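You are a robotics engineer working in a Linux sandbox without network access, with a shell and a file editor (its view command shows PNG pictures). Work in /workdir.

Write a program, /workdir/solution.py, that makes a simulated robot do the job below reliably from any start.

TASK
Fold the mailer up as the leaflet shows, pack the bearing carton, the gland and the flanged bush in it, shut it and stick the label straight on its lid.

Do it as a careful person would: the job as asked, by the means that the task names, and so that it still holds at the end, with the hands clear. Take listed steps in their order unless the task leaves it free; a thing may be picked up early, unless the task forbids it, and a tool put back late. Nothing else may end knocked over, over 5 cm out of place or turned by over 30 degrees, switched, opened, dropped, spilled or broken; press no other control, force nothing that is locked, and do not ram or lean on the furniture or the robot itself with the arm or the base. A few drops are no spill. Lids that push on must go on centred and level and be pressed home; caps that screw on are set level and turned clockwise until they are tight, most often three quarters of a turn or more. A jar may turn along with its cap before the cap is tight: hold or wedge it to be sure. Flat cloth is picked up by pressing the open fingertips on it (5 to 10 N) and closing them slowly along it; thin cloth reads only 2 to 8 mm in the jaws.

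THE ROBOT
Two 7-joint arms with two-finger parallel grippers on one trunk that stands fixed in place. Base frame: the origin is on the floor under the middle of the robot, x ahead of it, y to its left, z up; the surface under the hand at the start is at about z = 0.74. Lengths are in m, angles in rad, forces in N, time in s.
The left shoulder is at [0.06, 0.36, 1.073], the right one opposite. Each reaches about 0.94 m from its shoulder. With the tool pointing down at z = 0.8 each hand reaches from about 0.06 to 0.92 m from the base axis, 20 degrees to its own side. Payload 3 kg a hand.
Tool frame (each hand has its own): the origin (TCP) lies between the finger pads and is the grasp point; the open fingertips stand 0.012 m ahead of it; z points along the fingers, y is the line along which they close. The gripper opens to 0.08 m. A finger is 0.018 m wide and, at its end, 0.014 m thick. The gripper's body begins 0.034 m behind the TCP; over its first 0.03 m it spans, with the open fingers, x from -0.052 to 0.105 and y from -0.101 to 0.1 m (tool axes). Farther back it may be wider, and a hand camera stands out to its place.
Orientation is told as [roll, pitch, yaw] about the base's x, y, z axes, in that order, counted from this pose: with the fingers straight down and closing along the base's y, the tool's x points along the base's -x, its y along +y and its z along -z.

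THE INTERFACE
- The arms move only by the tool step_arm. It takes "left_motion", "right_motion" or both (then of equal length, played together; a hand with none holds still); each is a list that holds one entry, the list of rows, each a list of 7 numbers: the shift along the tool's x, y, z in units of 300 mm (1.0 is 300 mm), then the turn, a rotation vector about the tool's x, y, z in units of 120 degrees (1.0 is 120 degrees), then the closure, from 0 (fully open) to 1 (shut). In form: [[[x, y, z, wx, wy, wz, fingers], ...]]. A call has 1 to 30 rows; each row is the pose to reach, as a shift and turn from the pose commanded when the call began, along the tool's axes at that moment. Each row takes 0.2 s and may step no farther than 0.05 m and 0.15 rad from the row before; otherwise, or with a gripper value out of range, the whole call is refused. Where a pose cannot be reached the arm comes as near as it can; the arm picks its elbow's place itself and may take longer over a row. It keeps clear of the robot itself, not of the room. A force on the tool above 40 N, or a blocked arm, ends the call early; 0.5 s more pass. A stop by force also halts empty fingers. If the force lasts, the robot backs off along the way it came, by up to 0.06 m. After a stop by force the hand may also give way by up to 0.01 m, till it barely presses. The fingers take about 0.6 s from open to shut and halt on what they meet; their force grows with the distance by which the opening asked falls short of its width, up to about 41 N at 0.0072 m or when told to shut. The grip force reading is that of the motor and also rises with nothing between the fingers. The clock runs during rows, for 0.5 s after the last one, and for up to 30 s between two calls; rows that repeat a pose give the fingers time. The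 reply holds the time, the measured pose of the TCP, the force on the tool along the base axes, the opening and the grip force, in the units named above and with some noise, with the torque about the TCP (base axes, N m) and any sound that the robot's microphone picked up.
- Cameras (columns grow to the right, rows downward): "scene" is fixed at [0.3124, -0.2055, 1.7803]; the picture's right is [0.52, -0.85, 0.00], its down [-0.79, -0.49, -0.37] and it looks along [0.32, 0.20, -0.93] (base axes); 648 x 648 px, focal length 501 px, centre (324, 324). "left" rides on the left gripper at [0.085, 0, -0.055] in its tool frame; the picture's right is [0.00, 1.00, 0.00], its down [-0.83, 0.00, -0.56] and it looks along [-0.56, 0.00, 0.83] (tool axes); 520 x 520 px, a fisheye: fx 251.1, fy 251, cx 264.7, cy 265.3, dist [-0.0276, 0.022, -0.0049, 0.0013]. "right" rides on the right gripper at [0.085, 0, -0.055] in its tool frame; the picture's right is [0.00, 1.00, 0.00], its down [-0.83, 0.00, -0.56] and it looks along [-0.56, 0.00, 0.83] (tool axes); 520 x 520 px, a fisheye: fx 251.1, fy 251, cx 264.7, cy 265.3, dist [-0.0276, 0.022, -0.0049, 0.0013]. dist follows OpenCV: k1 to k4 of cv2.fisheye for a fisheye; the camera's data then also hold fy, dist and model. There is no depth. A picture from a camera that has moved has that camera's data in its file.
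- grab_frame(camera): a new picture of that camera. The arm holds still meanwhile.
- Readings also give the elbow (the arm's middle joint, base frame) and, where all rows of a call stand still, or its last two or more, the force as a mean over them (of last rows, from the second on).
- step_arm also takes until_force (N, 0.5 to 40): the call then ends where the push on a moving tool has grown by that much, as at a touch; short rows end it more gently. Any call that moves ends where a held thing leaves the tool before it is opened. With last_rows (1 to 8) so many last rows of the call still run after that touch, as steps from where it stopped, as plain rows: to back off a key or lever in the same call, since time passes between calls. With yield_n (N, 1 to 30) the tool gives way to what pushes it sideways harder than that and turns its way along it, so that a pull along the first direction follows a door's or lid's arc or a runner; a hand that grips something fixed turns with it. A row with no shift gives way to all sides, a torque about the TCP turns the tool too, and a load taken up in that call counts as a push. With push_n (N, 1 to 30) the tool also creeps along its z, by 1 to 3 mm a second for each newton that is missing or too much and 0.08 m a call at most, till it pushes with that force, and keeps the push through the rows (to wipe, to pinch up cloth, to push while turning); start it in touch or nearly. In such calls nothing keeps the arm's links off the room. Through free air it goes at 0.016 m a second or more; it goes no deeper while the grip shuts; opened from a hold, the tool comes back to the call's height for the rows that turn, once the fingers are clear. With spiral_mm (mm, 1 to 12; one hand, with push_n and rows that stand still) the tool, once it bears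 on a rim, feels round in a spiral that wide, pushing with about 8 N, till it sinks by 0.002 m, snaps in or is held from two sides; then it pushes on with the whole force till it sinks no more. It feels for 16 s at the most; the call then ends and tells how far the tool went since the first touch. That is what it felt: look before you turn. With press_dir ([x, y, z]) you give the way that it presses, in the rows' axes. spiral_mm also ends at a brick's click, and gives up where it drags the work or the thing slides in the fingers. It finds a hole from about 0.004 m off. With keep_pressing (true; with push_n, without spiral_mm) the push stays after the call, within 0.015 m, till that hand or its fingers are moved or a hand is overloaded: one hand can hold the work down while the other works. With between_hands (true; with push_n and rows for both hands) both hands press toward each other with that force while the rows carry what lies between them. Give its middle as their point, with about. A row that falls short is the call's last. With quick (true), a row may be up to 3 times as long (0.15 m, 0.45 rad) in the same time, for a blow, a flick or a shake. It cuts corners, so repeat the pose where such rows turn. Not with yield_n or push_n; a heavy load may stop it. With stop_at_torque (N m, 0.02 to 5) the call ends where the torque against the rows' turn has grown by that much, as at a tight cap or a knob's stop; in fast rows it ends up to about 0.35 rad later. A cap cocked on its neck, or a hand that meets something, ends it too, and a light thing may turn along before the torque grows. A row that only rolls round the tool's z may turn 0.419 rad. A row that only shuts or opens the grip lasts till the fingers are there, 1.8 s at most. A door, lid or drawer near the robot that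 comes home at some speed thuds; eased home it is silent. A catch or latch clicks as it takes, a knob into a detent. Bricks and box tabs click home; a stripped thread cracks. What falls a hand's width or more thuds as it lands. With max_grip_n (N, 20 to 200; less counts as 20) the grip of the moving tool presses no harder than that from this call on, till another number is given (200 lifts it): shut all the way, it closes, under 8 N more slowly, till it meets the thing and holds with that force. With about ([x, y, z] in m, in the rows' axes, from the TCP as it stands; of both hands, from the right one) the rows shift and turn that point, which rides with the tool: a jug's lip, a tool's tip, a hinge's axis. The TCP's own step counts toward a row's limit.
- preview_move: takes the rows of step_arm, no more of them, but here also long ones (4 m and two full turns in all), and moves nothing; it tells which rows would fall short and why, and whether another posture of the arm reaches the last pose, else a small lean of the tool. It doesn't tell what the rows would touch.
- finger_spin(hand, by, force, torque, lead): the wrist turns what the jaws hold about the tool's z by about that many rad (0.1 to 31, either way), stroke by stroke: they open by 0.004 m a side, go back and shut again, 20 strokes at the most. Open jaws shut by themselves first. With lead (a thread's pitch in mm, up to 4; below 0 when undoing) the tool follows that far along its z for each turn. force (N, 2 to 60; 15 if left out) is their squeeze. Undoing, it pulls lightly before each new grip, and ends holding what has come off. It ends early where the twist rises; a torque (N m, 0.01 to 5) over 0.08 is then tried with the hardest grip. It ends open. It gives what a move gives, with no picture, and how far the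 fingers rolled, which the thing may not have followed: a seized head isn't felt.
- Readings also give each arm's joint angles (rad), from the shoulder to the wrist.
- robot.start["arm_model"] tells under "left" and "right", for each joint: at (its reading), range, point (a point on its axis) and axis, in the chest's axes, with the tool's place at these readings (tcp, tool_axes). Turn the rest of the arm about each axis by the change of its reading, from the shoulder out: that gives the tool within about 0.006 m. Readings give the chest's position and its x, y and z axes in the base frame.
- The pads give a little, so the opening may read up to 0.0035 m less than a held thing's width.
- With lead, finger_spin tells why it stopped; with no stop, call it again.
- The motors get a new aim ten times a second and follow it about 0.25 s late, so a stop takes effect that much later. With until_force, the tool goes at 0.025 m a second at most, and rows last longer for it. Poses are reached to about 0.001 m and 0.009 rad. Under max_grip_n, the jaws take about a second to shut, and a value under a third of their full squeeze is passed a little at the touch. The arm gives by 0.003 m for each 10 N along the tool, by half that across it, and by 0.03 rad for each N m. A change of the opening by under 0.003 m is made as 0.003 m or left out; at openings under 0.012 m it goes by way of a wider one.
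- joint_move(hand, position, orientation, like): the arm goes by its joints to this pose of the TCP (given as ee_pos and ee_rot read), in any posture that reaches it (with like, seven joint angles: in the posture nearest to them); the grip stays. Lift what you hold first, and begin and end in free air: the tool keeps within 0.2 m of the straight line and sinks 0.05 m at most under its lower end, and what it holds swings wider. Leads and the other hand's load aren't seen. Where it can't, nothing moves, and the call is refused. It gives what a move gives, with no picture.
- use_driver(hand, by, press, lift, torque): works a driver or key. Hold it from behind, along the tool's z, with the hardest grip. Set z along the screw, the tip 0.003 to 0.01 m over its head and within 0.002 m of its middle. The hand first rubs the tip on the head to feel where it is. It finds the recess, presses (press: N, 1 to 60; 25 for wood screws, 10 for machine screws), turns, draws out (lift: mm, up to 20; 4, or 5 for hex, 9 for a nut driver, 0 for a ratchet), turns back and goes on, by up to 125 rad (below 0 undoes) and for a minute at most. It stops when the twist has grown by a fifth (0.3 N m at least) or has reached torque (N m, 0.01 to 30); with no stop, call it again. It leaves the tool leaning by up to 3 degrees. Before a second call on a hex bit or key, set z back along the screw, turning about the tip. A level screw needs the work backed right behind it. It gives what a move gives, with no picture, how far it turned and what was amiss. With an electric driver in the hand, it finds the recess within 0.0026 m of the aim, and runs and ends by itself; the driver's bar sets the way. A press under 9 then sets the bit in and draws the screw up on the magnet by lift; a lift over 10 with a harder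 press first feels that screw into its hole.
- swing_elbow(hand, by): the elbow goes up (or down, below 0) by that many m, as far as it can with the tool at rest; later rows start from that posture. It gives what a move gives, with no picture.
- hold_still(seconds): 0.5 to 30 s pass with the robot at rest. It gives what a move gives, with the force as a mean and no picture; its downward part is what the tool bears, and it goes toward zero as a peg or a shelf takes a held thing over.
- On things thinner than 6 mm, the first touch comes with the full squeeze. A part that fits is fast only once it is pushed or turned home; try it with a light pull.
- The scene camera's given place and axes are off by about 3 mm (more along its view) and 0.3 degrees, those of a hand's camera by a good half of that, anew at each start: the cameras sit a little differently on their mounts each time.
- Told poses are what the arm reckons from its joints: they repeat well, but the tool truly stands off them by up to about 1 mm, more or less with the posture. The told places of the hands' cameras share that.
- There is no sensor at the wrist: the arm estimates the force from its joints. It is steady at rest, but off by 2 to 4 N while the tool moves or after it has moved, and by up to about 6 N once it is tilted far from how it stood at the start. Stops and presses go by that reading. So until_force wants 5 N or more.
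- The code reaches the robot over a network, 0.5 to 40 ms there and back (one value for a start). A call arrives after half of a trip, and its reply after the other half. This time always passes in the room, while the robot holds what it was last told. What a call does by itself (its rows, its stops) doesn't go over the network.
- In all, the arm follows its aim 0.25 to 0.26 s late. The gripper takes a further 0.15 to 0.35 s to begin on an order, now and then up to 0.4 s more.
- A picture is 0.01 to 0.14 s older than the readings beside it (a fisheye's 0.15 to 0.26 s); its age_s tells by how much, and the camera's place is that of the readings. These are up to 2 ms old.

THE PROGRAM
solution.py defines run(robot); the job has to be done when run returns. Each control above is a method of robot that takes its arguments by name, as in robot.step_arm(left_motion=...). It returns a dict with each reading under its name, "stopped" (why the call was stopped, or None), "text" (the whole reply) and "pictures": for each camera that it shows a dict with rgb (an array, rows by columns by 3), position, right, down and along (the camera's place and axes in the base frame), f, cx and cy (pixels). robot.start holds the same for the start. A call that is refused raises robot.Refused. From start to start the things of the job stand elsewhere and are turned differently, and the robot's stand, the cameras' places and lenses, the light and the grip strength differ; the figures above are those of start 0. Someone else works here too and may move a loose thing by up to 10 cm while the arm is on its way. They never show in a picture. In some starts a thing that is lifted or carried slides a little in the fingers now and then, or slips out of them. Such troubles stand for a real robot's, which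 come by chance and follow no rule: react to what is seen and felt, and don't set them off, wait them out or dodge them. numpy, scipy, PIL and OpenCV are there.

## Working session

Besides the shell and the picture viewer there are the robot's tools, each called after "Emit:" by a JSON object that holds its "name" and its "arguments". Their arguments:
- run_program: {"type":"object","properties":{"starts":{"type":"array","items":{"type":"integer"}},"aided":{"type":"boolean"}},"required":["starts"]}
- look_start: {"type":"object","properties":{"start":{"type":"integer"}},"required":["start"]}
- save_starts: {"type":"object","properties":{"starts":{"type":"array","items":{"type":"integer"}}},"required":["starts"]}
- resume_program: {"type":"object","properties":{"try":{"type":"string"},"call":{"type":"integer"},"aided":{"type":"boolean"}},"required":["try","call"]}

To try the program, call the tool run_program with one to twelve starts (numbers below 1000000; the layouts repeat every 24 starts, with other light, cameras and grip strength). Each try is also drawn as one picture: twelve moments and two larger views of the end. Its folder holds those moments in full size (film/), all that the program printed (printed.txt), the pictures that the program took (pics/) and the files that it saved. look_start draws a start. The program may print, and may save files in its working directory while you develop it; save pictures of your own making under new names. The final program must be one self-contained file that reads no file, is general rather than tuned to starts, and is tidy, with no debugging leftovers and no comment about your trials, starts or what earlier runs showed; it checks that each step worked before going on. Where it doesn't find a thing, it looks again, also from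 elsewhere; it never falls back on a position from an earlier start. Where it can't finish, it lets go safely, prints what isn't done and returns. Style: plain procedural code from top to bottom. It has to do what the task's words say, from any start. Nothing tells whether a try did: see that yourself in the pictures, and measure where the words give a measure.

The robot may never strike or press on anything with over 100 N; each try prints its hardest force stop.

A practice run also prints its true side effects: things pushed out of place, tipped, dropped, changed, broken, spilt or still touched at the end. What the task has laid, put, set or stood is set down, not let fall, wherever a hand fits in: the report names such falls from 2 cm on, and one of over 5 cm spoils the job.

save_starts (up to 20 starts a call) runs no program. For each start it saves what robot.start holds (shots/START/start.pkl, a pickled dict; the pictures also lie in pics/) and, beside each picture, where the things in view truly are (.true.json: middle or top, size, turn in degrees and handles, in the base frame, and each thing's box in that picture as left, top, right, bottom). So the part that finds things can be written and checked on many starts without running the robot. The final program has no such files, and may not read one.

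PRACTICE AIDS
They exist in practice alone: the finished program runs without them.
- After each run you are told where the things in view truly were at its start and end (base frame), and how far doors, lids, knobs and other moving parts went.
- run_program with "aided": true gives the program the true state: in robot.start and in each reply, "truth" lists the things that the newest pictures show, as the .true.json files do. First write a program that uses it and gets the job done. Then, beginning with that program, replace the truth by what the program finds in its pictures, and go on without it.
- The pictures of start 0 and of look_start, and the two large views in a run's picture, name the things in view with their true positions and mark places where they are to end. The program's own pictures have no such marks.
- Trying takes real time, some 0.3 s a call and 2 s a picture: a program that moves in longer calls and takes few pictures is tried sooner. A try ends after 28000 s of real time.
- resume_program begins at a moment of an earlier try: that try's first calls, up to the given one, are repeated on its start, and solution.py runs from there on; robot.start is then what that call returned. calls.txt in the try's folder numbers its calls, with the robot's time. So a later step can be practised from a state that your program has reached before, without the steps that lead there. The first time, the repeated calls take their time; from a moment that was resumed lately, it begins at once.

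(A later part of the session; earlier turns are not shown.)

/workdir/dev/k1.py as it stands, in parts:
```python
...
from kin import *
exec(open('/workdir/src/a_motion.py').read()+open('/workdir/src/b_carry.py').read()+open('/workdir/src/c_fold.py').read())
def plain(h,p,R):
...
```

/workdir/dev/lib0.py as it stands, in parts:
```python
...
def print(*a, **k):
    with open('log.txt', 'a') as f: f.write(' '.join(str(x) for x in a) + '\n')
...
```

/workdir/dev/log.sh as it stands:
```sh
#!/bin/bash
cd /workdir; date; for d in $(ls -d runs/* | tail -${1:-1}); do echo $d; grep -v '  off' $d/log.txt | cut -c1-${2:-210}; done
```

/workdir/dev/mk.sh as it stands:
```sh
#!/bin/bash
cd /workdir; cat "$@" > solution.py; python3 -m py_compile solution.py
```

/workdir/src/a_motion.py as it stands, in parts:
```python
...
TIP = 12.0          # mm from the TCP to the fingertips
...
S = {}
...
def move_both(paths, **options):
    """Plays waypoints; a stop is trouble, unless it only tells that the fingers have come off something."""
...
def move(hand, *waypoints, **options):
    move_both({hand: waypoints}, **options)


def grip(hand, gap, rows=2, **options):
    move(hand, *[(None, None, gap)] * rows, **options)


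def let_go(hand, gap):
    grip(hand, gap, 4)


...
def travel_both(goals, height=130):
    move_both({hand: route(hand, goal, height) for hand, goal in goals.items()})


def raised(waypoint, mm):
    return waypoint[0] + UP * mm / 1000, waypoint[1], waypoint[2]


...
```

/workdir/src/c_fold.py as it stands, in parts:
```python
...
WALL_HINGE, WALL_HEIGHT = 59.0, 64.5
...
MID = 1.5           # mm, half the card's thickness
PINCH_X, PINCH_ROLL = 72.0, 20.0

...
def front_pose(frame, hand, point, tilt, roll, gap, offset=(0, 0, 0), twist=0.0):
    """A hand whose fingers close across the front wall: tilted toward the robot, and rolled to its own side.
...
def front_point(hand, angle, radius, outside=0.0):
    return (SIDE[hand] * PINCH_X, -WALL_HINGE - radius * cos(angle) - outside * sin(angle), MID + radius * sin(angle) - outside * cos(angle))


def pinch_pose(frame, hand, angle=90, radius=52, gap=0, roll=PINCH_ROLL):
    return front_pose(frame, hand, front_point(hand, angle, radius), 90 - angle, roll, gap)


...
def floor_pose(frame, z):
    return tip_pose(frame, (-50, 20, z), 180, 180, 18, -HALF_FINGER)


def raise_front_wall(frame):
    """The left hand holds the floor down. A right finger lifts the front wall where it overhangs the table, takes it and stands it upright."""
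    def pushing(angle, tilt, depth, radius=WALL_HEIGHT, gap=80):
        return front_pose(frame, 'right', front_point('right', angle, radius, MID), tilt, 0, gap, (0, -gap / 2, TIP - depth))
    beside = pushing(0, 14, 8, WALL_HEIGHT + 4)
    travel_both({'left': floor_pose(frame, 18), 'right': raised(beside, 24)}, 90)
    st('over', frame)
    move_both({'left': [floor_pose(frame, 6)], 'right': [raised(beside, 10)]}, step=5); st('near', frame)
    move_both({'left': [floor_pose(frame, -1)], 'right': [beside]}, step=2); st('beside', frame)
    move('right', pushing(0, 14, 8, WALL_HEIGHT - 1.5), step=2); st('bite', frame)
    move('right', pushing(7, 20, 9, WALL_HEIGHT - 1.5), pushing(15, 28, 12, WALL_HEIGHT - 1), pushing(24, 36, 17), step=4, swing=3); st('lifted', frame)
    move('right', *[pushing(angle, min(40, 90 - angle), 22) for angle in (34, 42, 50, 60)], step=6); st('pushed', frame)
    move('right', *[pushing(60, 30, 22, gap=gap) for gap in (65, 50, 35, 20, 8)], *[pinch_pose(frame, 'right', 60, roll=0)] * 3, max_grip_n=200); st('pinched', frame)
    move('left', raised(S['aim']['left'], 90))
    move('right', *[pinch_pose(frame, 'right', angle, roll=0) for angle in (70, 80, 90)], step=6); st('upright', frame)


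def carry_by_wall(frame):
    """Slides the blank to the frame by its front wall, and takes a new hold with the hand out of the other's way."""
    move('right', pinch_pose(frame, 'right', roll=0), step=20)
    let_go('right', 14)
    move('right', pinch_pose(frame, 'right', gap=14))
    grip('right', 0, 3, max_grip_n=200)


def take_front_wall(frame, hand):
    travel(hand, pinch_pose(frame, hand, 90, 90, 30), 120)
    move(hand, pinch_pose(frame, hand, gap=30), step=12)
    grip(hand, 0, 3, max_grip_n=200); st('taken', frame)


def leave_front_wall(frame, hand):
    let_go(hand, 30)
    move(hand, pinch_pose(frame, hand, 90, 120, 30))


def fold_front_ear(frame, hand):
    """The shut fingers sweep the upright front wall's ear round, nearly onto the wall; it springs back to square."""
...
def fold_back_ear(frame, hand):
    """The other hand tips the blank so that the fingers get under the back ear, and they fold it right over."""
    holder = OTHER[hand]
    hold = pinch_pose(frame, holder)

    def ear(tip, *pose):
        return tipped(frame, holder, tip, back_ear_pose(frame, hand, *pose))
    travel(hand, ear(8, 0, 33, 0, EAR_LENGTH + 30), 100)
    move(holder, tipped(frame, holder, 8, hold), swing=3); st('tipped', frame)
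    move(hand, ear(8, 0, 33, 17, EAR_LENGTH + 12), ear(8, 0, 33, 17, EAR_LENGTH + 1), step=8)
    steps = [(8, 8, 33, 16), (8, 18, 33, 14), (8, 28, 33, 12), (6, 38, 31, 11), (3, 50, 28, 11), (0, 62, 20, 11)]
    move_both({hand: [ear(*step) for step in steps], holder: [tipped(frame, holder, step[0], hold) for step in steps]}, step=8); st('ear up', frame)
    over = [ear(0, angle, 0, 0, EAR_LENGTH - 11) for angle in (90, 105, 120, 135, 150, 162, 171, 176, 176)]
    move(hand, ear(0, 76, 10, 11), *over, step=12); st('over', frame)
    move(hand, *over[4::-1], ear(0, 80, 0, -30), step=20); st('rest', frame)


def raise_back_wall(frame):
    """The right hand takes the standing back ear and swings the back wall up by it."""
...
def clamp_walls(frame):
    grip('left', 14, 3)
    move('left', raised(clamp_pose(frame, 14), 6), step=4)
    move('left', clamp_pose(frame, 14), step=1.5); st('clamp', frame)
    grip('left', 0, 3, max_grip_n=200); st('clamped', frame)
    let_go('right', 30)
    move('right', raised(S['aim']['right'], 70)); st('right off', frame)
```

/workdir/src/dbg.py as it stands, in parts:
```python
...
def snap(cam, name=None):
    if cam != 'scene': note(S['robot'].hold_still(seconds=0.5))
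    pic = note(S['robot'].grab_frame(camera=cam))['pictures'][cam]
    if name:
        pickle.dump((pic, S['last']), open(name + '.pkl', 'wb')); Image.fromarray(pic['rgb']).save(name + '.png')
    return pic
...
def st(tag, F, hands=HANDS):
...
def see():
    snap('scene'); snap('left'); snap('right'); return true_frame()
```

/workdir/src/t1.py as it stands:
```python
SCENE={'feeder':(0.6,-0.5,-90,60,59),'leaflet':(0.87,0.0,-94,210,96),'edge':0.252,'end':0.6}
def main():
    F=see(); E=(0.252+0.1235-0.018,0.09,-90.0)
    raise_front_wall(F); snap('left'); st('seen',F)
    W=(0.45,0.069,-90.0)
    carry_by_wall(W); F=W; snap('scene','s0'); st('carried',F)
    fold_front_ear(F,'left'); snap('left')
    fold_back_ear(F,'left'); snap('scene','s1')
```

Emit:
{"name": "resume_program", "arguments": {"try": "054_start4", "call": 43, "aided": true}}

```text
start 4: the program ran to its end; ended at 116 s after 33 calls; force stops 0; side effects: none; picture: runs/055_start4/film.png
truly, at the start (base frame, m): mailer middle [0.451, -0.084, 0.741], turned -91.0 degrees; bearing carton middle [0.571, 0.138, 0.748], turned 106.0 degrees; mailer inside top [0.455, -0.084, 0.743], turned -91.0 degrees; gland middle [0.397, 0.25, 0.748], turned 152.0 degrees; flanged bush middle [0.311, 0.153, 0.749], turned 173.0 degrees; label middle [0.534, -0.365, 0.815], turned -95.0 degrees; mailer right inner wall middle [0.447, -0.286, 0.741], turned to 0.0 degrees (shut 90.0, open 0.0); mailer right wall top middle [0.447, -0.25, 0.741], turned to 0.0 degrees (shut 90.0, open 0.0); label feeder middle [0.576, -0.369, 0.777], turned -95.0 degrees; mailer right outer wall middle [0.448, -0.215, 0.741], turned to -0.0 degrees (shut 90.0, open 0.0); mailer right back ear middle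 [0.539, -0.207, 0.741], turned to 0.0 degrees (shut 90.0, open 0.0); mailer left lid wing middle [0.636, 0.023, 0.741], turned to 0.0 degrees (shut 90.0, open 0.0); mailer left back ear middle [0.544, 0.036, 0.741], turned to 0.0 degrees (shut 90.0, open 0.0); mailer left inner wall middle [0.456, 0.118, 0.741], turned to 0.0 degrees (shut 90.0, open 0.0); mailer right front ear middle [0.358, -0.203, 0.741], turned to -0.0 degrees (shut 90.0, open 0.0); mailer left wall top middle [0.455, 0.083, 0.741], turned to 0.0 degrees (shut 90.0, open 0.0)
truly, at the end (base frame, m): mailer middle [0.503, 0.058, 0.742], turned -89.0 degrees; bearing carton middle [0.61, 0.299, 0.748], turned 106.0 degrees; mailer inside top [0.507, 0.058, 0.743], turned -89.0 degrees; gland middle [0.409, 0.42, 0.748], turned 152.0 degrees; flanged bush middle [0.529, 0.38, 0.749], turned 173.0 degrees; label middle [0.534, -0.365, 0.815], turned -95.0 degrees; mailer front wall middle [0.415, 0.057, 0.756], turned to 27.1 degrees (shut 90.0, open 0.0); mailer right front ear middle [0.418, -0.064, 0.756], turned to 0.1 degrees (shut 90.0, open 0.0); mailer left outer wall middle [0.5, 0.189, 0.742], turned to 0.0 degrees (shut 90.0, open 0.0); mailer left wall top middle [0.499, 0.225, 0.742], turned to 0.0 degrees (shut 90.0, open 0.0); mailer left back ear middle [0.59, 0.181, 0.742], turned to 0.1 degrees (shut 90.0, open 0.0); mailer left inner wall middle [0.499, 0.26, 0.742], turned to -0.0 degrees (shut 90.0, open 0.0); mailer right outer wall middle [0.505, -0.073, 0.742], turned to 0.1 degrees (shut 90.0, open 0.0); mailer left front ear middle [0.414, 0.178, 0.756], turned to 0.0 degrees (shut 90.0, open 0.0); mailer right wall top middle [0.506, -0.108, 0.742], turned to 0.0 degrees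 (shut 90.0, open 0.0); mailer back wall middle [0.594, 0.06, 0.742], turned to -0.0 degrees (shut 90.0, open 0.0)
truly, parts that move: mailer right inner wall turns from 90 (shut) to 0 (open) degrees: 0 at the start, 0 to 0 on the way, -0 at the end; mailer right wall top turns from 90 (shut) to 0 (open) degrees: 0 at the start, 0 to 0 on the way, 0 at the end; mailer right outer wall turns from 90 (shut) to 0 (open) degrees: -0 at the start, -0 to 2.9 on the way, 0.1 at the end; mailer right back ear turns from 90 (shut) to 0 (open) degrees: 0 at the start, 0 to 1.3 on the way, 1.3 at the end; mailer left lid wing turns from 90 (shut) to 0 (open) degrees: 0 at the start, 0 to 0.1 on the way, 0.1 at the end; mailer left back ear turns from 90 (shut) to 0 (open) degrees: 0 at the start, 0 to 0.3 on the way, 0.1 at the end; mailer left inner wall turns from 90 (shut) to 0 (open) degrees: 0 at the start, 0 to 0 on the way, -0 at the end; mailer right front ear turns from 90 (shut) to 0 (open) degrees: -0 at the start, -0 to 0.2 on the way, 0.1 at the end
```

```bash
cd /workdir; dev/log.sh
```

```text
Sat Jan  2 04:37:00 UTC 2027
runs/055_start4
over t73 L(-45.7 19.0 32.9) F(-2 -1 1) g0.0 R(71.6 -91.2 38.2) F(1 3 -1) g79.5 M(0.0 -0.1 0.0) 
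near t74 L(-45.7 19.4 20.9) F(-1 -4 3) g0.0 R(71.6 -90.9 23.5) F(-1 1 2) g79.5 M(0.0 -0.1 0.0) 
beside t76 L(-45.6 19.3 16.9) F(-0 -4 14) g0.0 R(72.5 -90.9 13.5) F(1 2 2) g79.5 M(0.0 -0.0 0.0) 
bite t77 L(-45.6 19.3 16.9) F(-1 -4 14) g0.0 R(72.2 -86.2 14.0) F(1 -2 -1) g80.0 M(0.0 -0.0 0.0) 
lifted t79 L(-45.7 22.1 17.6) F(-1 1 13) g0.0 R(72.6 -86.0 46.1) F(4 -4 -2) g80.0 M(0.7 5.0 2.2) tilt1 fw=14
pushed t82 L(-46.1 23.0 17.1) F(-1 1 9) g0.0 R(73.0 -55.5 68.0) F(2 -3 -1) g80.0 M(0.8 10.8 6.1) fw=45
pinched t84 L(-46.0 20.6 17.0) F(-2 -1 12) g0.3 R(71.8 -87.1 48.3) F(2 3 6) g5.0 M(1.1 13.4 7.6) fw=42
upright t86 L(-46.2 19.6 103.3) F(1 -1 -0) g0.0 R(70.7 -60.4 57.9) F(-1 -3 10) g6.0 M(11.7 34.9 1.1) fw=52
seen t88 L(-46.1 19.7 103.2) F(1 -2 -0) g0.0 R(70.8 -60.3 58.0) F(-2 -2 9) g6.0 M(11.7 34.8 1.1) fw=52
carried t94 L(-67.2 -71.8 103.3) F(-2 -3 0) g0.0 R(72.3 -59.8 53.2) F(-1 2 1) g0.0 M(10.7 52.6 1.1) fw=27
swept t100 L(-63.4 -37.7 51.4) F(-2 -1 2) g0.0 R(72.3 -60.3 53.5) F(3 1 -2) g0.0 M(10.7 52.6 1.1) fw=27
rest t102 L(-120.5 -23.9 101.3) F(-0 -2 0) g0.0 R(72.3 -60.2 53.4) F(2 3 -1) g0.0 M(10.7 52.6 1.1) fw=27
tipped t106 L(-190.2 83.8 45.5) F(-2 -0 2) g0.0 R(80.3 -60.2 56.7) F(-0 -0 -1) g0.0 M(10.6 52.6 1.1) fw=27
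ear up t111 L(-131.0 83.9 46.9) F(-2 -2 1) g0.0 R(72.5 -60.2 53.2) F(2 2 1) g0.0 M(10.6 52.5 1.1) fw=27
over t114 L(-59.5 83.7 17.7) F(-2 -0 2) g0.0 R(72.6 -60.1 53.1) F(2 1 -0) g0.0 M(10.6 52.5 1.1) fw=27
rest t116 L(-115.4 83.3 96.6) F(-1 -0 0) g0.0 R(72.7 -60.1 53.1) F(1 1 -1) g0.0 M(10.6 52.6 1.1) fw=27
```

```bash
cd /workdir; python3 - <<'E'
s=open('src/c_fold.py').read()
a=s.index('def raise_front_wall'); b=s.index('def carry_by_wall')
s=s[:a]+'''def raise_front_wall(frame):
    """The left hand holds the floor down. A right finger lifts the front wall where it overhangs the table, takes it and stands it upright."""
    depth = 16.0

    def pushing(angle, tilt, beyond=-0.5, gap=80):
        return front_pose(frame, 'right', front_point('right', angle, WALL_HEIGHT + beyond, MID), tilt, 0, gap, (0, -gap / 2, TIP - depth))

    def pinching(angle):
        return pinch_pose(frame, 'right', angle, WALL_HEIGHT + TIP - depth, roll=0)
    beside = pushing(0, 17, 4)
    travel_both({'left': floor_pose(frame, 18), 'right': raised(beside, 30)}, 90)
    move_both({'left': [floor_pose(frame, 6)], 'right': [raised(beside, 12)]}, step=6)
    move_both({'left': [floor_pose(frame, -3)], 'right': [beside]}, step=2); st('beside', frame)
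    move('right', pushing(0, 17, -1), step=2); st('bite', frame)
    move('right', pushing(8, 24, -1), pushing(16, 32, -1), pushing(26, 40), step=4, swing=3); st('lifted', frame)
    move('right', *[pushing(angle, min(40, 90 - angle)) for angle in (34, 42, 50, 55)], step=6); st('pushed', frame)
    move('right', *[pushing(55, 35, gap=gap) for gap in (68, 56, 44, 32, 20, 8)], *[pinching(55)] * 3, max_grip_n=200); st('pinched', frame)
    move('left', raised(S['aim']['left'], 90)); st('alone', frame)
    move('right', *[pinching(angle) for angle in (62, 70, 80, 90)], step=6); st('upright', frame)


'''+s[b:]
s=s.replace('''    move('right', pinch_pose(frame, 'right', roll=0), step=20)
    let_go('right', 14)
    move('right', pinch_pose(frame, 'right', gap=14))
    grip('right', 0, 3, max_grip_n=200)''','''    move('right', pinch_pose(frame, 'right', radius=60.5, roll=0), step=20); st('slid', frame)
    let_go('right', 10); st('open', frame)
    move('right', pinch_pose(frame, 'right', gap=10)); st('rolled', frame)
    grip('right', 0, 3, max_grip_n=200)''')
open('src/c_fold.py','w').write(s)
E
dev/mk.sh src/a_motion.py src/b_carry.py src/c_fold.py src/dbg.py src/t1.py
```

```text
(no output)
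```

Emit:
{"name": "resume_program", "arguments": {"try": "054_start4", "call": 43, "aided": true}}

```text
start 4: the program ran to its end; ended at 76 s after 9 calls; force stops 1, the hardest at 43 N; side effects: sp box front is still touched; picture: runs/056_start4/film.png
truly, at the start (base frame, m): mailer middle [0.451, -0.084, 0.741], turned -91.0 degrees; bearing carton middle [0.571, 0.138, 0.748], turned 106.0 degrees; mailer inside top [0.455, -0.084, 0.743], turned -91.0 degrees; gland middle [0.397, 0.25, 0.748], turned 152.0 degrees; flanged bush middle [0.311, 0.153, 0.749], turned 173.0 degrees; label middle [0.534, -0.365, 0.815], turned -95.0 degrees; mailer right inner wall middle [0.447, -0.286, 0.741], turned to 0.0 degrees (shut 90.0, open 0.0); mailer right wall top middle [0.447, -0.25, 0.741], turned to 0.0 degrees (shut 90.0, open 0.0); label feeder middle [0.576, -0.369, 0.777], turned -95.0 degrees; mailer right outer wall middle [0.448, -0.215, 0.741], turned to -0.0 degrees (shut 90.0, open 0.0); mailer right back ear middle [0.539, -0.207, 0.741], turned to 0.0 degrees (shut 90.0, open 0.0); mailer left lid wing middle [0.636, 0.023, 0.741], turned to 0.0 degrees (shut 90.0, open 0.0); mailer left back ear middle [0.544, 0.036, 0.741], turned to 0.0 degrees (shut 90.0, open 0.0); mailer left inner wall middle [0.456, 0.118, 0.741], turned to 0.0 degrees (shut 90.0, open 0.0); mailer right front ear middle [0.358, -0.203, 0.741], turned to -0.0 degrees (shut 90.0, open 0.0); mailer left wall top middle [0.455, 0.083, 0.741], turned to 0.0 degrees (shut 90.0, open 0.0)
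truly, at the end (base frame, m): mailer middle [0.359, 0.09, 0.742], turned -89.0 degrees; bearing carton middle [0.61, 0.299, 0.748], turned 106.0 degrees; mailer inside top [0.363, 0.09, 0.743], turned -89.0 degrees; gland middle [0.409, 0.42, 0.748], turned 152.0 degrees; flanged bush middle [0.529, 0.38, 0.749], turned 173.0 degrees; label middle [0.534, -0.365, 0.815], turned -95.0 degrees; mailer right front ear middle [0.27, -0.032, 0.742], turned to 1.2 degrees (shut 90.0, open 0.0); mailer front wall middle [0.267, 0.089, 0.742], turned to 0.0 degrees (shut 90.0, open 0.0); mailer back wall middle [0.45, 0.091, 0.742], turned to -0.0 degrees (shut 90.0, open 0.0); mailer left outer wall middle [0.357, 0.221, 0.742], turned to 0.5 degrees (shut 90.0, open 0.0); mailer left back ear middle [0.447, 0.212, 0.742], turned to 0.1 degrees (shut 90.0, open 0.0); mailer right outer wall middle [0.36, -0.041, 0.742], turned to 0.1 degrees (shut 90.0, open 0.0); mailer left wall top middle [0.357, 0.257, 0.742], turned to 0.0 degrees (shut 90.0, open 0.0); mailer right wall top middle [0.36, -0.077, 0.742], turned to 0.0 degrees (shut 90.0, open 0.0); mailer left front ear middle [0.267, 0.21, 0.742], turned to 0.0 degrees (shut 90.0, open 0.0); mailer left inner wall middle [0.356, 0.292, 0.742], turned to 0.0 degrees (shut 90.0, open 0.0)
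truly, parts that move: mailer right inner wall turns from 90 (shut) to 0 (open) degrees: 0 at the start, 0 to 0 on the way, -0 at the end; mailer right wall top turns from 90 (shut) to 0 (open) degrees: 0 at the start, 0 to 0 on the way, 0 at the end; mailer right outer wall turns from 90 (shut) to 0 (open) degrees: -0 at the start, -0 to 0.1 on the way, 0.1 at the end; mailer right back ear turns from 90 (shut) to 0 (open) degrees: 0 at the start, 0 to 0 on the way, 0 at the end; mailer left lid wing turns from 90 (shut) to 0 (open) degrees: 0 at the start, 0 to 0.1 on the way, 0.1 at the end; mailer left back ear turns from 90 (shut) to 0 (open) degrees: 0 at the start, 0 to 0.1 on the way, 0.1 at the end; mailer left inner wall turns from 90 (shut) to 0 (open) degrees: 0 at the start, 0 to 0 on the way, 0 at the end; mailer right front ear turns from 90 (shut) to 0 (open) degrees: -0 at the start, -0 to 1.2 on the way, 1.2 at the end
```

```bash
cd /workdir; dev/log.sh
```

```text
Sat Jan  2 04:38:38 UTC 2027
runs/056_start4
STOP stopped in row 6 (right hand): the force on the tool passed its limit at 43 N (the reading [] [[-0.211, 0.508, 0.63, 2.773, -0.04, -0.161, -1.185], [0.906, 0.414, 0.065, 2.501, -1.272, 0.248, 0.618]]
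TROUBLE a move was stopped: stopped in row 6 (right hand): the force on the tool passed its limit at 43 N (the readings are from after the stop); the commanded pose is now the measured one
```

```bash
cd /workdir; cat > dev/tp.py <<'E'
import pickle,sys,glob,numpy as np
d=sorted(glob.glob('/workdir/runs/*'))[-1]
pic,l=pickle.load(open(d+'/trouble.pkl','rb'))
for k,v in l.items():
    if k[:4] in('left','righ') and 'allow' not in k and 'elbow' not in k: print(k,v)
E
python3 dev/tp.py; ls runs/056_start4/film; python3 -c "
from PIL import Image
im=Image.open('runs/056_start4/film.png'); print(im.size)"
```

```text
left_ee_pos [0.3782, 0.1363, 0.7583]
left_ee_rot [-0.004, -0.316, -1.566]
left_wrist_force [-2.7, 1.2, 1.5]
left_wrist_torque [-0.26, -0.25, 0.24]
left_finger_gap 0.0
left_finger_force 0.0
left_joint angles [-0.211, 0.508, 0.63, 2.773, -0.04, -0.161, -1.185]
right_ee_pos [0.2709, 0.0166, 0.7609]
right_ee_rot [-0.26, 0.001, 1.59]
right_wrist_force [1.9, -2.1, -0.2]
right_wrist_torque [-0.01, 0.18, 0.09]
right_finger_gap 0.0798
right_finger_force 0.4
right_joint angles [0.906, 0.414, 0.065, 2.501, -1.272, 0.248, 0.618]
left_mean force [-0.76, 1.52, 1.08]
right_mean force [0.22, 0.64, 0.4]
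00_65s.png
01_65s.png
02_67s.png
03_67s.png
04_67s.png
05_73s.png
06_73s.png
07_76s.png
08_76s.png
09_76s.png
10_76s.png
11_76s.png
(1280, 1000)
```

View /workdir/runs/056_start4/film.png

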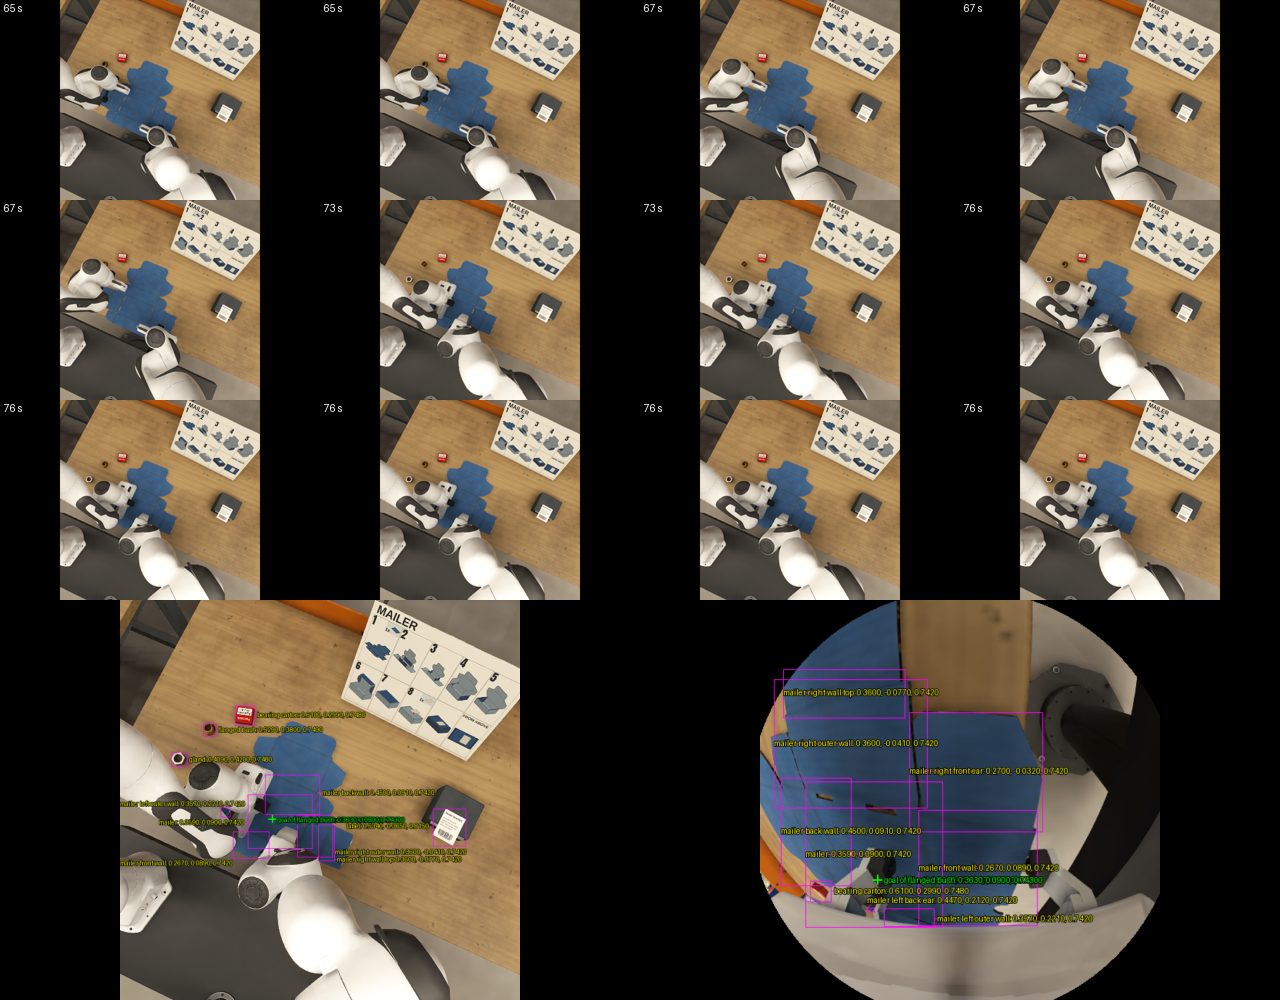

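```bash
cd /workdir; python3 - <<'E'
s=open('src/c_fold.py').read()
s=s.replace('''    depth = 16.0

    def pushing(angle, tilt, beyond=-0.5, gap=80):
        return front_pose(frame, 'right', front_point('right', angle, WALL_HEIGHT + beyond, MID), tilt, 0, gap, (0, -gap / 2, TIP - depth))
''','''    depth = 16.0

    def pushing(angle, tilt, beyond=-0.5, gap=80, back=0):
        return front_pose(frame, 'right', front_point('right', angle, WALL_HEIGHT + beyond, MID), tilt, 0, gap, (0, -gap / 2, TIP - depth + back))
''')
s=s.replace('''    beside = pushing(0, 17, 4)
    travel_both({'left': floor_pose(frame, 18), 'right': raised(beside, 30)}, 90)
    move_both({'left': [floor_pose(frame, 6)], 'right': [raised(beside, 12)]}, step=6)
    move_both({'left': [floor_pose(frame, -3)], 'right': [beside]}, step=2); st('beside', frame)''','''    travel_both({'left': floor_pose(frame, 18), 'right': pushing(0, 17, 5, back=38)}, 90)
    move_both({'left': [floor_pose(frame, 6)], 'right': [pushing(0, 17, 5, back=22)]}, step=6)
    move_both({'left': [floor_pose(frame, -3)], 'right': [pushing(0, 17, 5)]}, step=2.5); st('beside', frame)''')
open('src/c_fold.py','w').write(s)
E
dev/mk.sh src/a_motion.py src/b_carry.py src/c_fold.py src/dbg.py src/t1.py
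```

```text
(no output)
```

Emit:
{"name": "resume_program", "arguments": {"try": "054_start4", "call": 43, "aided": true}}

```text
start 4: the program ran to its end; ended at 119 s after 34 calls; force stops 0; side effects: sp box front is still touched; picture: runs/057_start4/film.png
truly, at the start (base frame, m): mailer middle [0.451, -0.084, 0.741], turned -91.0 degrees; bearing carton middle [0.571, 0.138, 0.748], turned 106.0 degrees; mailer inside top [0.455, -0.084, 0.743], turned -91.0 degrees; gland middle [0.397, 0.25, 0.748], turned 152.0 degrees; flanged bush middle [0.311, 0.153, 0.749], turned 173.0 degrees; label middle [0.534, -0.365, 0.815], turned -95.0 degrees; mailer right inner wall middle [0.447, -0.286, 0.741], turned to 0.0 degrees (shut 90.0, open 0.0); mailer right wall top middle [0.447, -0.25, 0.741], turned to 0.0 degrees (shut 90.0, open 0.0); label feeder middle [0.576, -0.369, 0.777], turned -95.0 degrees; mailer right outer wall middle [0.448, -0.215, 0.741], turned to -0.0 degrees (shut 90.0, open 0.0); mailer right back ear middle [0.539, -0.207, 0.741], turned to 0.0 degrees (shut 90.0, open 0.0); mailer left lid wing middle [0.636, 0.023, 0.741], turned to 0.0 degrees (shut 90.0, open 0.0); mailer left back ear middle [0.544, 0.036, 0.741], turned to 0.0 degrees (shut 90.0, open 0.0); mailer left inner wall middle [0.456, 0.118, 0.741], turned to 0.0 degrees (shut 90.0, open 0.0); mailer right front ear middle [0.358, -0.203, 0.741], turned to -0.0 degrees (shut 90.0, open 0.0); mailer left wall top middle [0.455, 0.083, 0.741], turned to 0.0 degrees (shut 90.0, open 0.0)
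truly, at the end (base frame, m): mailer middle [0.507, 0.075, 0.742], turned -86.0 degrees; bearing carton middle [0.61, 0.299, 0.748], turned 106.0 degrees; mailer inside top [0.511, 0.075, 0.743], turned -86.0 degrees; gland middle [0.409, 0.42, 0.748], turned 152.0 degrees; flanged bush middle [0.529, 0.38, 0.749], turned 173.0 degrees; label middle [0.534, -0.365, 0.815], turned -95.0 degrees; mailer right front ear middle [0.433, -0.053, 0.759], turned to 0.1 degrees (shut 90.0, open 0.0); mailer front wall middle [0.422, 0.068, 0.76], turned to 35.2 degrees (shut 90.0, open 0.0); mailer left outer wall middle [0.497, 0.205, 0.742], turned to 0.0 degrees (shut 90.0, open 0.0); mailer left back ear middle [0.588, 0.202, 0.742], turned to 0.1 degrees (shut 90.0, open 0.0); mailer left wall top middle [0.495, 0.241, 0.742], turned to -0.0 degrees (shut 90.0, open 0.0); mailer left front ear middle [0.431, 0.164, 0.781], turned to 89.6 degrees (shut 90.0, open 0.0); mailer left inner wall middle [0.492, 0.276, 0.742], turned to 0.0 degrees (shut 90.0, open 0.0); mailer right outer wall middle [0.518, -0.056, 0.742], turned to 0.1 degrees (shut 90.0, open 0.0); mailer back wall middle [0.599, 0.082, 0.742], turned to -0.2 degrees (shut 90.0, open 0.0); mailer right wall top middle [0.52, -0.092, 0.742], turned to -0.1 degrees (shut 90.0, open 0.0)
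truly, parts that move: mailer right inner wall turns from 90 (shut) to 0 (open) degrees: 0 at the start, -0.1 to 0 on the way, -0.1 at the end; mailer right wall top turns from 90 (shut) to 0 (open) degrees: 0 at the start, -0.1 to 0 on the way, -0.1 at the end; mailer right outer wall turns from 90 (shut) to 0 (open) degrees: -0 at the start, -0 to 0.6 on the way, 0.1 at the end; mailer right back ear turns from 90 (shut) to 0 (open) degrees: 0 at the start, 0 to 0.3 on the way, 0.3 at the end; mailer left lid wing turns from 90 (shut) to 0 (open) degrees: 0 at the start, 0 to 0.1 on the way, 0.1 at the end; mailer left back ear turns from 90 (shut) to 0 (open) degrees: 0 at the start, 0 to 0.1 on the way, 0.1 at the end; mailer left inner wall turns from 90 (shut) to 0 (open) degrees: 0 at the start, 0 to 0 on the way, 0 at the end; mailer right front ear turns from 90 (shut) to 0 (open) degrees: -0 at the start, -0 to 0.1 on the way, 0.1 at the end
```

```bash
cd /workdir; dev/log.sh
```

```text
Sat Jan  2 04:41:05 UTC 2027
runs/057_start4
beside t77 L(-45.6 19.4 16.8) F(-1 -4 19) g0.0 R(73.1 -90.8 8.1) F(-1 3 1) g79.5 M(0.0 0.0 0.0) 
bite t78 L(-45.6 19.4 16.9) F(-1 -4 19) g0.0 R(72.6 -84.7 7.6) F(3 -1 1) g80.0 M(0.0 0.0 0.0) 
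lifted t81 L(-45.5 20.8 17.0) F(-1 -2 19) g0.0 R(72.8 -85.5 50.5) F(2 1 -4) g80.0 M(0.5 2.2 1.1) fw=22
pushed t83 L(-45.6 21.1 16.9) F(-0 -2 19) g0.0 R(72.7 -64.3 73.4) F(3 -3 -1) g80.0 M(0.6 2.8 1.3) fw=50
pinched t85 L(-45.6 21.3 16.9) F(-1 -1 18) g0.0 R(71.7 -93.5 51.9) F(2 7 1) g2.7 M(0.5 3.1 1.5) fw=52
alone t86 L(-46.3 20.1 101.0) F(-1 -2 0) g0.0 R(72.1 -94.9 52.5) F(0 3 3) g2.7 M(0.9 1.9 1.2) tilt1 fw=52
upright t88 L(-46.0 20.2 101.1) F(-1 -2 -0) g0.0 R(71.5 -59.0 65.5) F(1 -0 6) g2.5 M(2.6 2.2 0.4) fw=87
seen t89 L(-46.0 20.2 101.1) F(-1 -2 -1) g0.0 R(71.5 -58.7 65.5) F(2 1 4) g2.5 M(2.6 2.2 0.4) fw=88
slid t91 L(-67.0 -72.0 101.6) F(-1 -2 1) g0.0 R(72.0 -60.4 65.0) F(3 -5 10) g2.5 M(2.9 -2.3 0.2) fw=91
open t93 L(-66.9 -71.8 101.5) F(-1 -2 1) g0.0 R(72.2 -60.4 65.1) F(2 -1 0) g9.2 M(0.1 29.8 2.9) fw=54
rolled t95 L(-67.0 -71.9 101.5) F(-1 -1 1) g0.0 R(72.1 -60.4 54.4) F(1 -2 3) g10.5 M(-0.0 36.6 1.6) fw=47
carried t97 L(-66.9 -71.9 101.5) F(-1 -1 1) g0.0 R(71.8 -59.6 56.1) F(0 2 4) g8.8 M(0.0 37.0 1.3) fw=49
STOP stopped in row 19 (right hand): the held thing left the tool; the commanded pose is now th [] [[-0.438, 0.471, 0.812, 2.717, -0.105, -0.014, -1.171], [0.04, 0.513, 0.609, 2.545, -0.333, -0.028, -0.677]]
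swept t104 L(-62.6 -37.6 51.5) F(-2 1 2) g0.0 R(72.6 -60.1 53.4) F(2 2 -2) g0.0 M(-2.3 51.8 4.3) tilt1 fw=32 lfe=163
rest t106 L(-119.4 -23.8 101.2) F(-0 -1 -1) g0.0 R(72.7 -60.1 53.6) F(2 2 -2) g0.0 M(-2.3 52.5 4.3) fw=35 lfe=90
tipped t110 L(-190.7 83.8 46.2) F(-1 -1 2) g0.0 R(79.8 -60.7 56.7) F(2 -0 -3) g0.0 M(-2.1 54.2 4.7) fw=37 lfe=90
ear up t114 L(-131.0 84.5 47.0) F(-1 -2 2) g0.0 R(72.2 -59.6 54.0) F(1 2 -0) g0.0 M(-5.3 57.2 4.3) fw=35 lfe=90
over t117 L(-59.9 84.6 18.0) F(-2 0 3) g0.0 R(72.4 -59.6 54.1) F(4 1 0) g0.0 M(-5.4 57.4 4.4) fw=35 lfe=90
rest t119 L(-115.0 83.6 97.0) F(-1 0 -0) g0.0 R(72.4 -59.7 54.1) F(2 1 0) g0.0 M(-5.6 57.4 4.4) fw=35 lfe=90
```

```bash
cd /workdir; python3 - <<'E'
s=open('src/c_fold.py').read()
a=s.index('def carry_by_wall'); b=s.index('def take_front_wall')
s=s[:a]+'''def carry_by_wall(frame):
    move('right', pinch_pose(frame, 'right', radius=WALL_HEIGHT + TIP - LIFT_DEPTH + 0.5, roll=0), step=20); st('slid', frame)


'''+s[b:]
s=s.replace("    depth = 16.0\n\n","").replace("TIP - depth + back","TIP - LIFT_DEPTH + back").replace("WALL_HEIGHT + TIP - depth","WALL_HEIGHT + TIP - LIFT_DEPTH")
s=s.replace("PINCH_X, PINCH_ROLL = 72.0, 20.0","PINCH_X, PINCH_ROLL = 74.0, 20.0\nLIFT_DEPTH = 17.0")
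s=s.replace("    hold = pinch_pose(frame, holder)\n","    hold = S['aim'][holder]\n")
open('src/c_fold.py','w').write(s)
E
cat > src/t1.py <<'E'
def main():
    F=see()
    raise_front_wall(F)
    W=(0.45,0.069,-90.0)
    carry_by_wall(W); F=see(); st('carried',F)
    fold_front_ear(F,'left'); snap('left')
    fold_back_ear(F,'left'); F=see(); st('seen',F)
    take_front_wall(F,'left'); leave_front_wall(F,'right'); F=see(); st('seen',F)
    fold_front_ear(F,'right'); snap('right')
    fold_back_ear(F,'right'); F=see(); st('seen',F)
    raise_back_wall(F)
    clamp_walls(F); F=see(); st('seen',F)
E
dev/mk.sh src/a_motion.py src/b_carry.py src/c_fold.py src/dbg.py src/t1.py
```

```text
(no output)
```

Emit:
{"name": "resume_program", "arguments": {"try": "054_start4", "call": 43, "aided": true}}

```text
start 4: the program ran to its end; ended at 162 s after 69 calls; force stops 1, the hardest at 40 N; side effects: sp box front is still touched; sp box right back ear is still touched; picture: runs/058_start4/film.png
truly, at the start (base frame, m): mailer middle [0.451, -0.084, 0.741], turned -91.0 degrees; bearing carton middle [0.571, 0.138, 0.748], turned 106.0 degrees; mailer inside top [0.455, -0.084, 0.743], turned -91.0 degrees; gland middle [0.397, 0.25, 0.748], turned 152.0 degrees; flanged bush middle [0.311, 0.153, 0.749], turned 173.0 degrees; label middle [0.534, -0.365, 0.815], turned -95.0 degrees; mailer right inner wall middle [0.447, -0.286, 0.741], turned to 0.0 degrees (shut 90.0, open 0.0); mailer right wall top middle [0.447, -0.25, 0.741], turned to 0.0 degrees (shut 90.0, open 0.0); label feeder middle [0.576, -0.369, 0.777], turned -95.0 degrees; mailer right outer wall middle [0.448, -0.215, 0.741], turned to -0.0 degrees (shut 90.0,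 open 0.0); mailer right back ear middle [0.539, -0.207, 0.741], turned to 0.0 degrees (shut 90.0, open 0.0); mailer left lid wing middle [0.636, 0.023, 0.741], turned to 0.0 degrees (shut 90.0, open 0.0); mailer left back ear middle [0.544, 0.036, 0.741], turned to 0.0 degrees (shut 90.0, open 0.0); mailer left inner wall middle [0.456, 0.118, 0.741], turned to 0.0 degrees (shut 90.0, open 0.0); mailer right front ear middle [0.358, -0.203, 0.741], turned to -0.0 degrees (shut 90.0, open 0.0); mailer left wall top middle [0.455, 0.083, 0.741], turned to 0.0 degrees (shut 90.0, open 0.0)
truly, at the end (base frame, m): mailer middle [0.443, 0.064, 0.742], turned -92.0 degrees; bearing carton middle [0.61, 0.299, 0.748], turned 106.0 degrees; mailer inside top [0.447, 0.064, 0.744], turned -92.0 degrees; gland middle [0.409, 0.42, 0.748], turned 152.0 degrees; flanged bush middle [0.529, 0.38, 0.749], turned 173.0 degrees; label middle [0.534, -0.365, 0.815], turned -95.0 degrees; mailer right back ear middle [0.492, -0.033, 0.783], turned to 89.2 degrees (shut 90.0, open 0.0); mailer left front ear middle [0.413, 0.16, 0.772], turned to 89.3 degrees (shut 90.0, open 0.0); mailer right front ear middle [0.408, -0.031, 0.772], turned to 88.6 degrees (shut 90.0, open 0.0); mailer right outer wall middle [0.439, -0.067, 0.742], turned to 0.3 degrees (shut 90.0, open 0.0); mailer front wall middle [0.384, 0.066, 0.774], turned to 91.8 degrees (shut 90.0, open 0.0); mailer left outer wall middle [0.446, 0.195, 0.743], turned to 0.6 degrees (shut 90.0, open 0.0); mailer right wall top middle [0.438, -0.103, 0.743], turned to 0.6 degrees (shut 90.0, open 0.0); mailer right lid wing middle [0.56, -0.05, 0.85], turned to 1.3 degrees (shut 90.0, open 0.0); mailer back wall middle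 [0.518, 0.062, 0.771], turned to 59.0 degrees (shut 90.0, open 0.0); mailer left wall top middle [0.447, 0.231, 0.743], turned to 0.4 degrees (shut 90.0, open 0.0)
truly, parts that move: mailer right inner wall turns from 90 (shut) to 0 (open) degrees: 0 at the start, 0 to 0 on the way, -0 at the end; mailer right wall top turns from 90 (shut) to 0 (open) degrees: 0 at the start, 0 to 0.7 on the way, 0.6 at the end; mailer right outer wall turns from 90 (shut) to 0 (open) degrees: -0 at the start, -0 to 2.5 on the way, 0.3 at the end; mailer right back ear turns from 90 (shut) to 0 (open) degrees: 0 at the start, 0 to 172 on the way, 89.2 at the end; mailer left lid wing turns from 90 (shut) to 0 (open) degrees: 0 at the start, 0 to 0.1 on the way, 0.1 at the end; mailer left back ear turns from 90 (shut) to 0 (open) degrees: 0 at the start, 0 to 0.1 on the way, 0 at the end; mailer left inner wall turns from 90 (shut) to 0 (open) degrees: 0 at the start, 0 to 0.1 on the way, 0.1 at the end; mailer right front ear turns from 90 (shut) to 0 (open) degrees: -0 at the start, -0 to 172 on the way, 88.6 at the end
```

```bash
cd /workdir; dev/log.sh
```

```text
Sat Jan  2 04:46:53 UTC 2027
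runs/058_start4
beside t77 L(-45.7 19.7 17.0) F(-1 -4 19) g0.0 R(75.1 -89.9 7.2) F(0 3 1) g79.5 M(0.0 -0.2 0.0) 
bite t78 L(-45.7 19.7 17.0) F(-2 -4 20) g0.0 R(74.3 -84.5 6.9) F(1 -0 1) g79.8 M(0.0 -0.2 0.0) 
lifted t81 L(-45.4 21.2 17.3) F(-2 -1 19) g0.0 R(74.7 -84.6 50.0) F(2 -0 -3) g80.0 M(0.9 2.4 1.3) fw=21
pushed t83 L(-45.2 21.6 17.0) F(-2 -0 18) g0.0 R(74.3 -62.9 72.0) F(2 -2 -2) g80.0 M(0.9 3.3 1.8) fw=50
pinched t85 L(-45.2 21.6 17.0) F(-2 1 17) g0.0 R(73.7 -93.3 51.0) F(-3 6 3) g2.7 M(1.1 3.6 2.1) fw=51
alone t86 L(-46.1 20.4 101.4) F(-1 -2 0) g0.0 R(74.4 -94.2 51.8) F(0 4 2) g2.7 M(2.3 3.3 1.5) tilt1 fw=51
upright t88 L(-46.1 20.0 101.4) F(-1 -3 0) g0.0 R(72.6 -58.8 65.3) F(1 3 9) g2.7 M(3.5 3.9 0.7) fw=86
slid t90 L(-67.2 -71.7 101.5) F(-1 -3 0) g0.0 R(73.2 -60.1 64.7) F(0 -2 12) g2.5 M(3.9 -2.2 0.5) fw=91
carried t92 L(-71.6 -70.5 101.4) F(-1 -3 0) g0.0 R(68.9 -58.6 64.7) F(-1 -1 8) g2.5 M(0.0 0.0 0.0) fw=90
swept t98 L(-63.4 -36.3 52.6) F(-5 4 2) g0.0 R(70.1 -58.8 64.6) F(4 -1 9) g2.5 M(0.4 0.2 0.8) fw=89 lfe=172
rest t100 L(-120.1 -23.5 101.7) F(-1 -2 1) g0.0 R(69.8 -58.1 64.6) F(3 -1 9) g2.5 M(0.7 1.5 0.1) fw=89 lfe=90
tipped t104 L(-190.2 83.6 45.7) F(-2 -1 0) g0.0 R(78.0 -59.3 66.7) F(-2 2 5) g2.5 M(5.2 0.9 0.5) tilt3 fw=88 lfe=90 row=2
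ear up t108 L(-131.2 83.9 46.5) F(-0 -2 1) g0.0 R(70.3 -57.8 64.2) F(4 1 8) g2.5 M(1.5 2.1 0.0) fw=89 lfe=89
over t111 L(-60.0 83.7 18.1) F(-2 -1 2) g0.0 R(70.1 -57.7 64.2) F(4 2 8) g2.5 M(1.3 2.2 -0.1) fw=89 lfe=89
rest t113 L(-114.8 84.0 96.9) F(0 0 0) g0.0 R(69.9 -57.8 64.1) F(5 0 9) g2.5 M(1.0 2.3 -0.1) fw=89 lfe=89
seen t115 L(-115.6 81.7 97.0) F(0 -0 0) g0.0 R(69.0 -60.0 64.1) F(3 1 8) g2.5 M(0.0 0.0 0.0) fw=89 lfe=89
taken t120 L(-74.6 -59.4 53.7) F(-1 -0 2) g3.0 R(68.8 -59.9 63.9) F(2 3 7) g2.5 M(-0.3 -0.1 0.0) fw=89 lfe=89
seen t126 L(-74.5 -59.1 54.1) F(-2 -1 2) g3.0 R(73.9 -59.2 121.0) F(1 2 -0) g29.5 M(0.0 0.0 0.0) fw=89 lfe=89
swept t132 L(-74.8 -59.7 53.7) F(-2 -2 1) g3.0 R(62.1 -37.7 51.7) F(5 3 0) g0.0 M(0.2 -1.1 -0.5) fw=89 lfe=89 rfe=172
rest t134 L(-74.6 -59.1 54.1) F(-1 -2 1) g3.0 R(119.6 -25.5 100.8) F(1 3 -1) g0.0 M(-0.2 0.1 0.1) fw=89 lfe=89 rfe=89
tipped t138 L(-82.3 -59.0 56.5) F(1 -1 2) g3.0 R(190.3 82.8 44.6) F(1 2 1) g0.0 M(-3.2 0.2 0.1) tilt7 fw=90 lfe=89 low=7
ear up t142 L(-75.1 -58.5 54.5) F(-3 -2 2) g3.0 R(131.2 83.3 46.9) F(2 2 -1) g0.0 M(-1.1 1.0 0.5) fw=90 lfe=89 rbe=60 rfe=89
over t145 L(-74.4 -58.3 54.0) F(-2 -2 2) g3.0 R(60.3 83.4 20.2) F(2 1 7) g0.0 M(-0.4 1.4 0.6) fw=90 lfe=89 rbe=172 rfe=89
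rest t147 L(-74.4 -58.3 53.9) F(-0 -0 1) g3.0 R(115.2 82.6 96.6) F(2 3 -2) g0.0 M(-0.2 0.9 0.4) fw=90 lfe=89 rbe=89 rfe=89
seen t150 L(-74.6 -58.7 53.9) F(0 -2 1) g3.0 R(115.9 81.4 96.8) F(0 2 -3) g0.0 M(0.0 0.0 0.0) fw=90 lfe=89 rbe=89 rfe=89
ear held t157 L(-74.7 -58.9 53.8) F(-1 -3 4) g2.7 R(95.3 95.9 46.7) F(2 3 2) g3.0 M(-0.1 -0.2 0.0) fw=90 lfe=89 rbe=90 rfe=89
back 30 t159 L(-75.8 -62.5 54.1) F(-6 -8 4) g2.7 R(98.3 71.8 60.0) F(8 12 -3) g3.0 M(0.9 -7.3 -1.8) tilt2 bw=14 fw=92 lfe=89 rbe=90 rfe=89
back 60 t161 L(-76.5 -63.5 53.8) F(-7 -8 3) g3.0 R(97.4 41.4 60.3) F(10 13 5) g3.2 M(0.6 -10.6 -2.6) bw=40 fw=92 lfe=89 rbe=91 rfe=89
STOP stopped in row 6 (left hand): the force on the tool passed its limit at 40 N (the readings [] [[-0.335, 0.38, 0.911, 2.726, 0.846, 0.026, -1.925], [0.958, 0.457, -0.279, 2.384, -0.222, 0.14, 0.949]]
TROUBLE a move was stopped: stopped in row 6 (left hand): the force on the tool passed its limit at 40 N (the readings are from after the stop); the commanded pose is now the measured one
```

View /workdir/runs/058_start4/trouble.png

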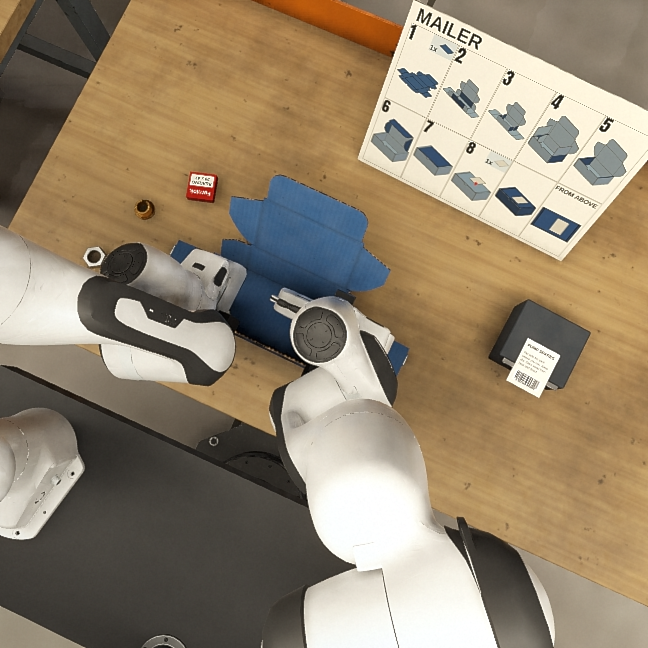

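```bash
cd /workdir; python3 dev/tp.py; tail -22 runs/058_start4/calls.txt | tr '\n' ';'
```

```text
left_ee_pos [0.387, 0.14, 0.7938]
left_ee_rot [-0.016, -0.353, -1.592]
left_wrist_force [-2.1, 2.0, 0.9]
left_wrist_torque [-0.17, -0.07, -0.12]
left_finger_gap 0.0027
left_finger_force 38.9
left_joint angles [-0.335, 0.38, 0.911, 2.726, 0.846, 0.026, -1.925]
right_ee_pos [0.4764, -0.033, 0.796]
right_ee_rot [0.005, -0.236, -0.017]
right_wrist_force [3.1, -3.3, -1.0]
right_wrist_torque [0.26, 0.24, -0.03]
right_finger_gap 0.003
right_finger_force 20.3
right_joint angles [0.958, 0.457, -0.279, 2.384, -0.222, 0.14, 0.949]
left_mean force [-3.16, 1.72, 2.29]
right_mean force [2.81, -1.12, 0.97]
91 132.0 s step_arm;92 134.2 s step_arm;93 135.2 s hold_still;94 135.2 s grab_frame;95 136.9 s step_arm;96 138.0 s step_arm;97 139.7 s step_arm;98 142.4 s step_arm;99 145.3 s step_arm;100 147.4 s step_arm;101 147.4 s grab_frame;102 148.5 s hold_still;103 148.5 s grab_frame;104 149.5 s hold_still;105 149.5 s grab_frame;106 152.8 s step_arm;107 153.9 s step_arm;108 157.3 s step_arm;109 159.1 s step_arm;110 160.8 s step_arm;111 162.4 s step_arm;112 162.4 s grab_frame;
```

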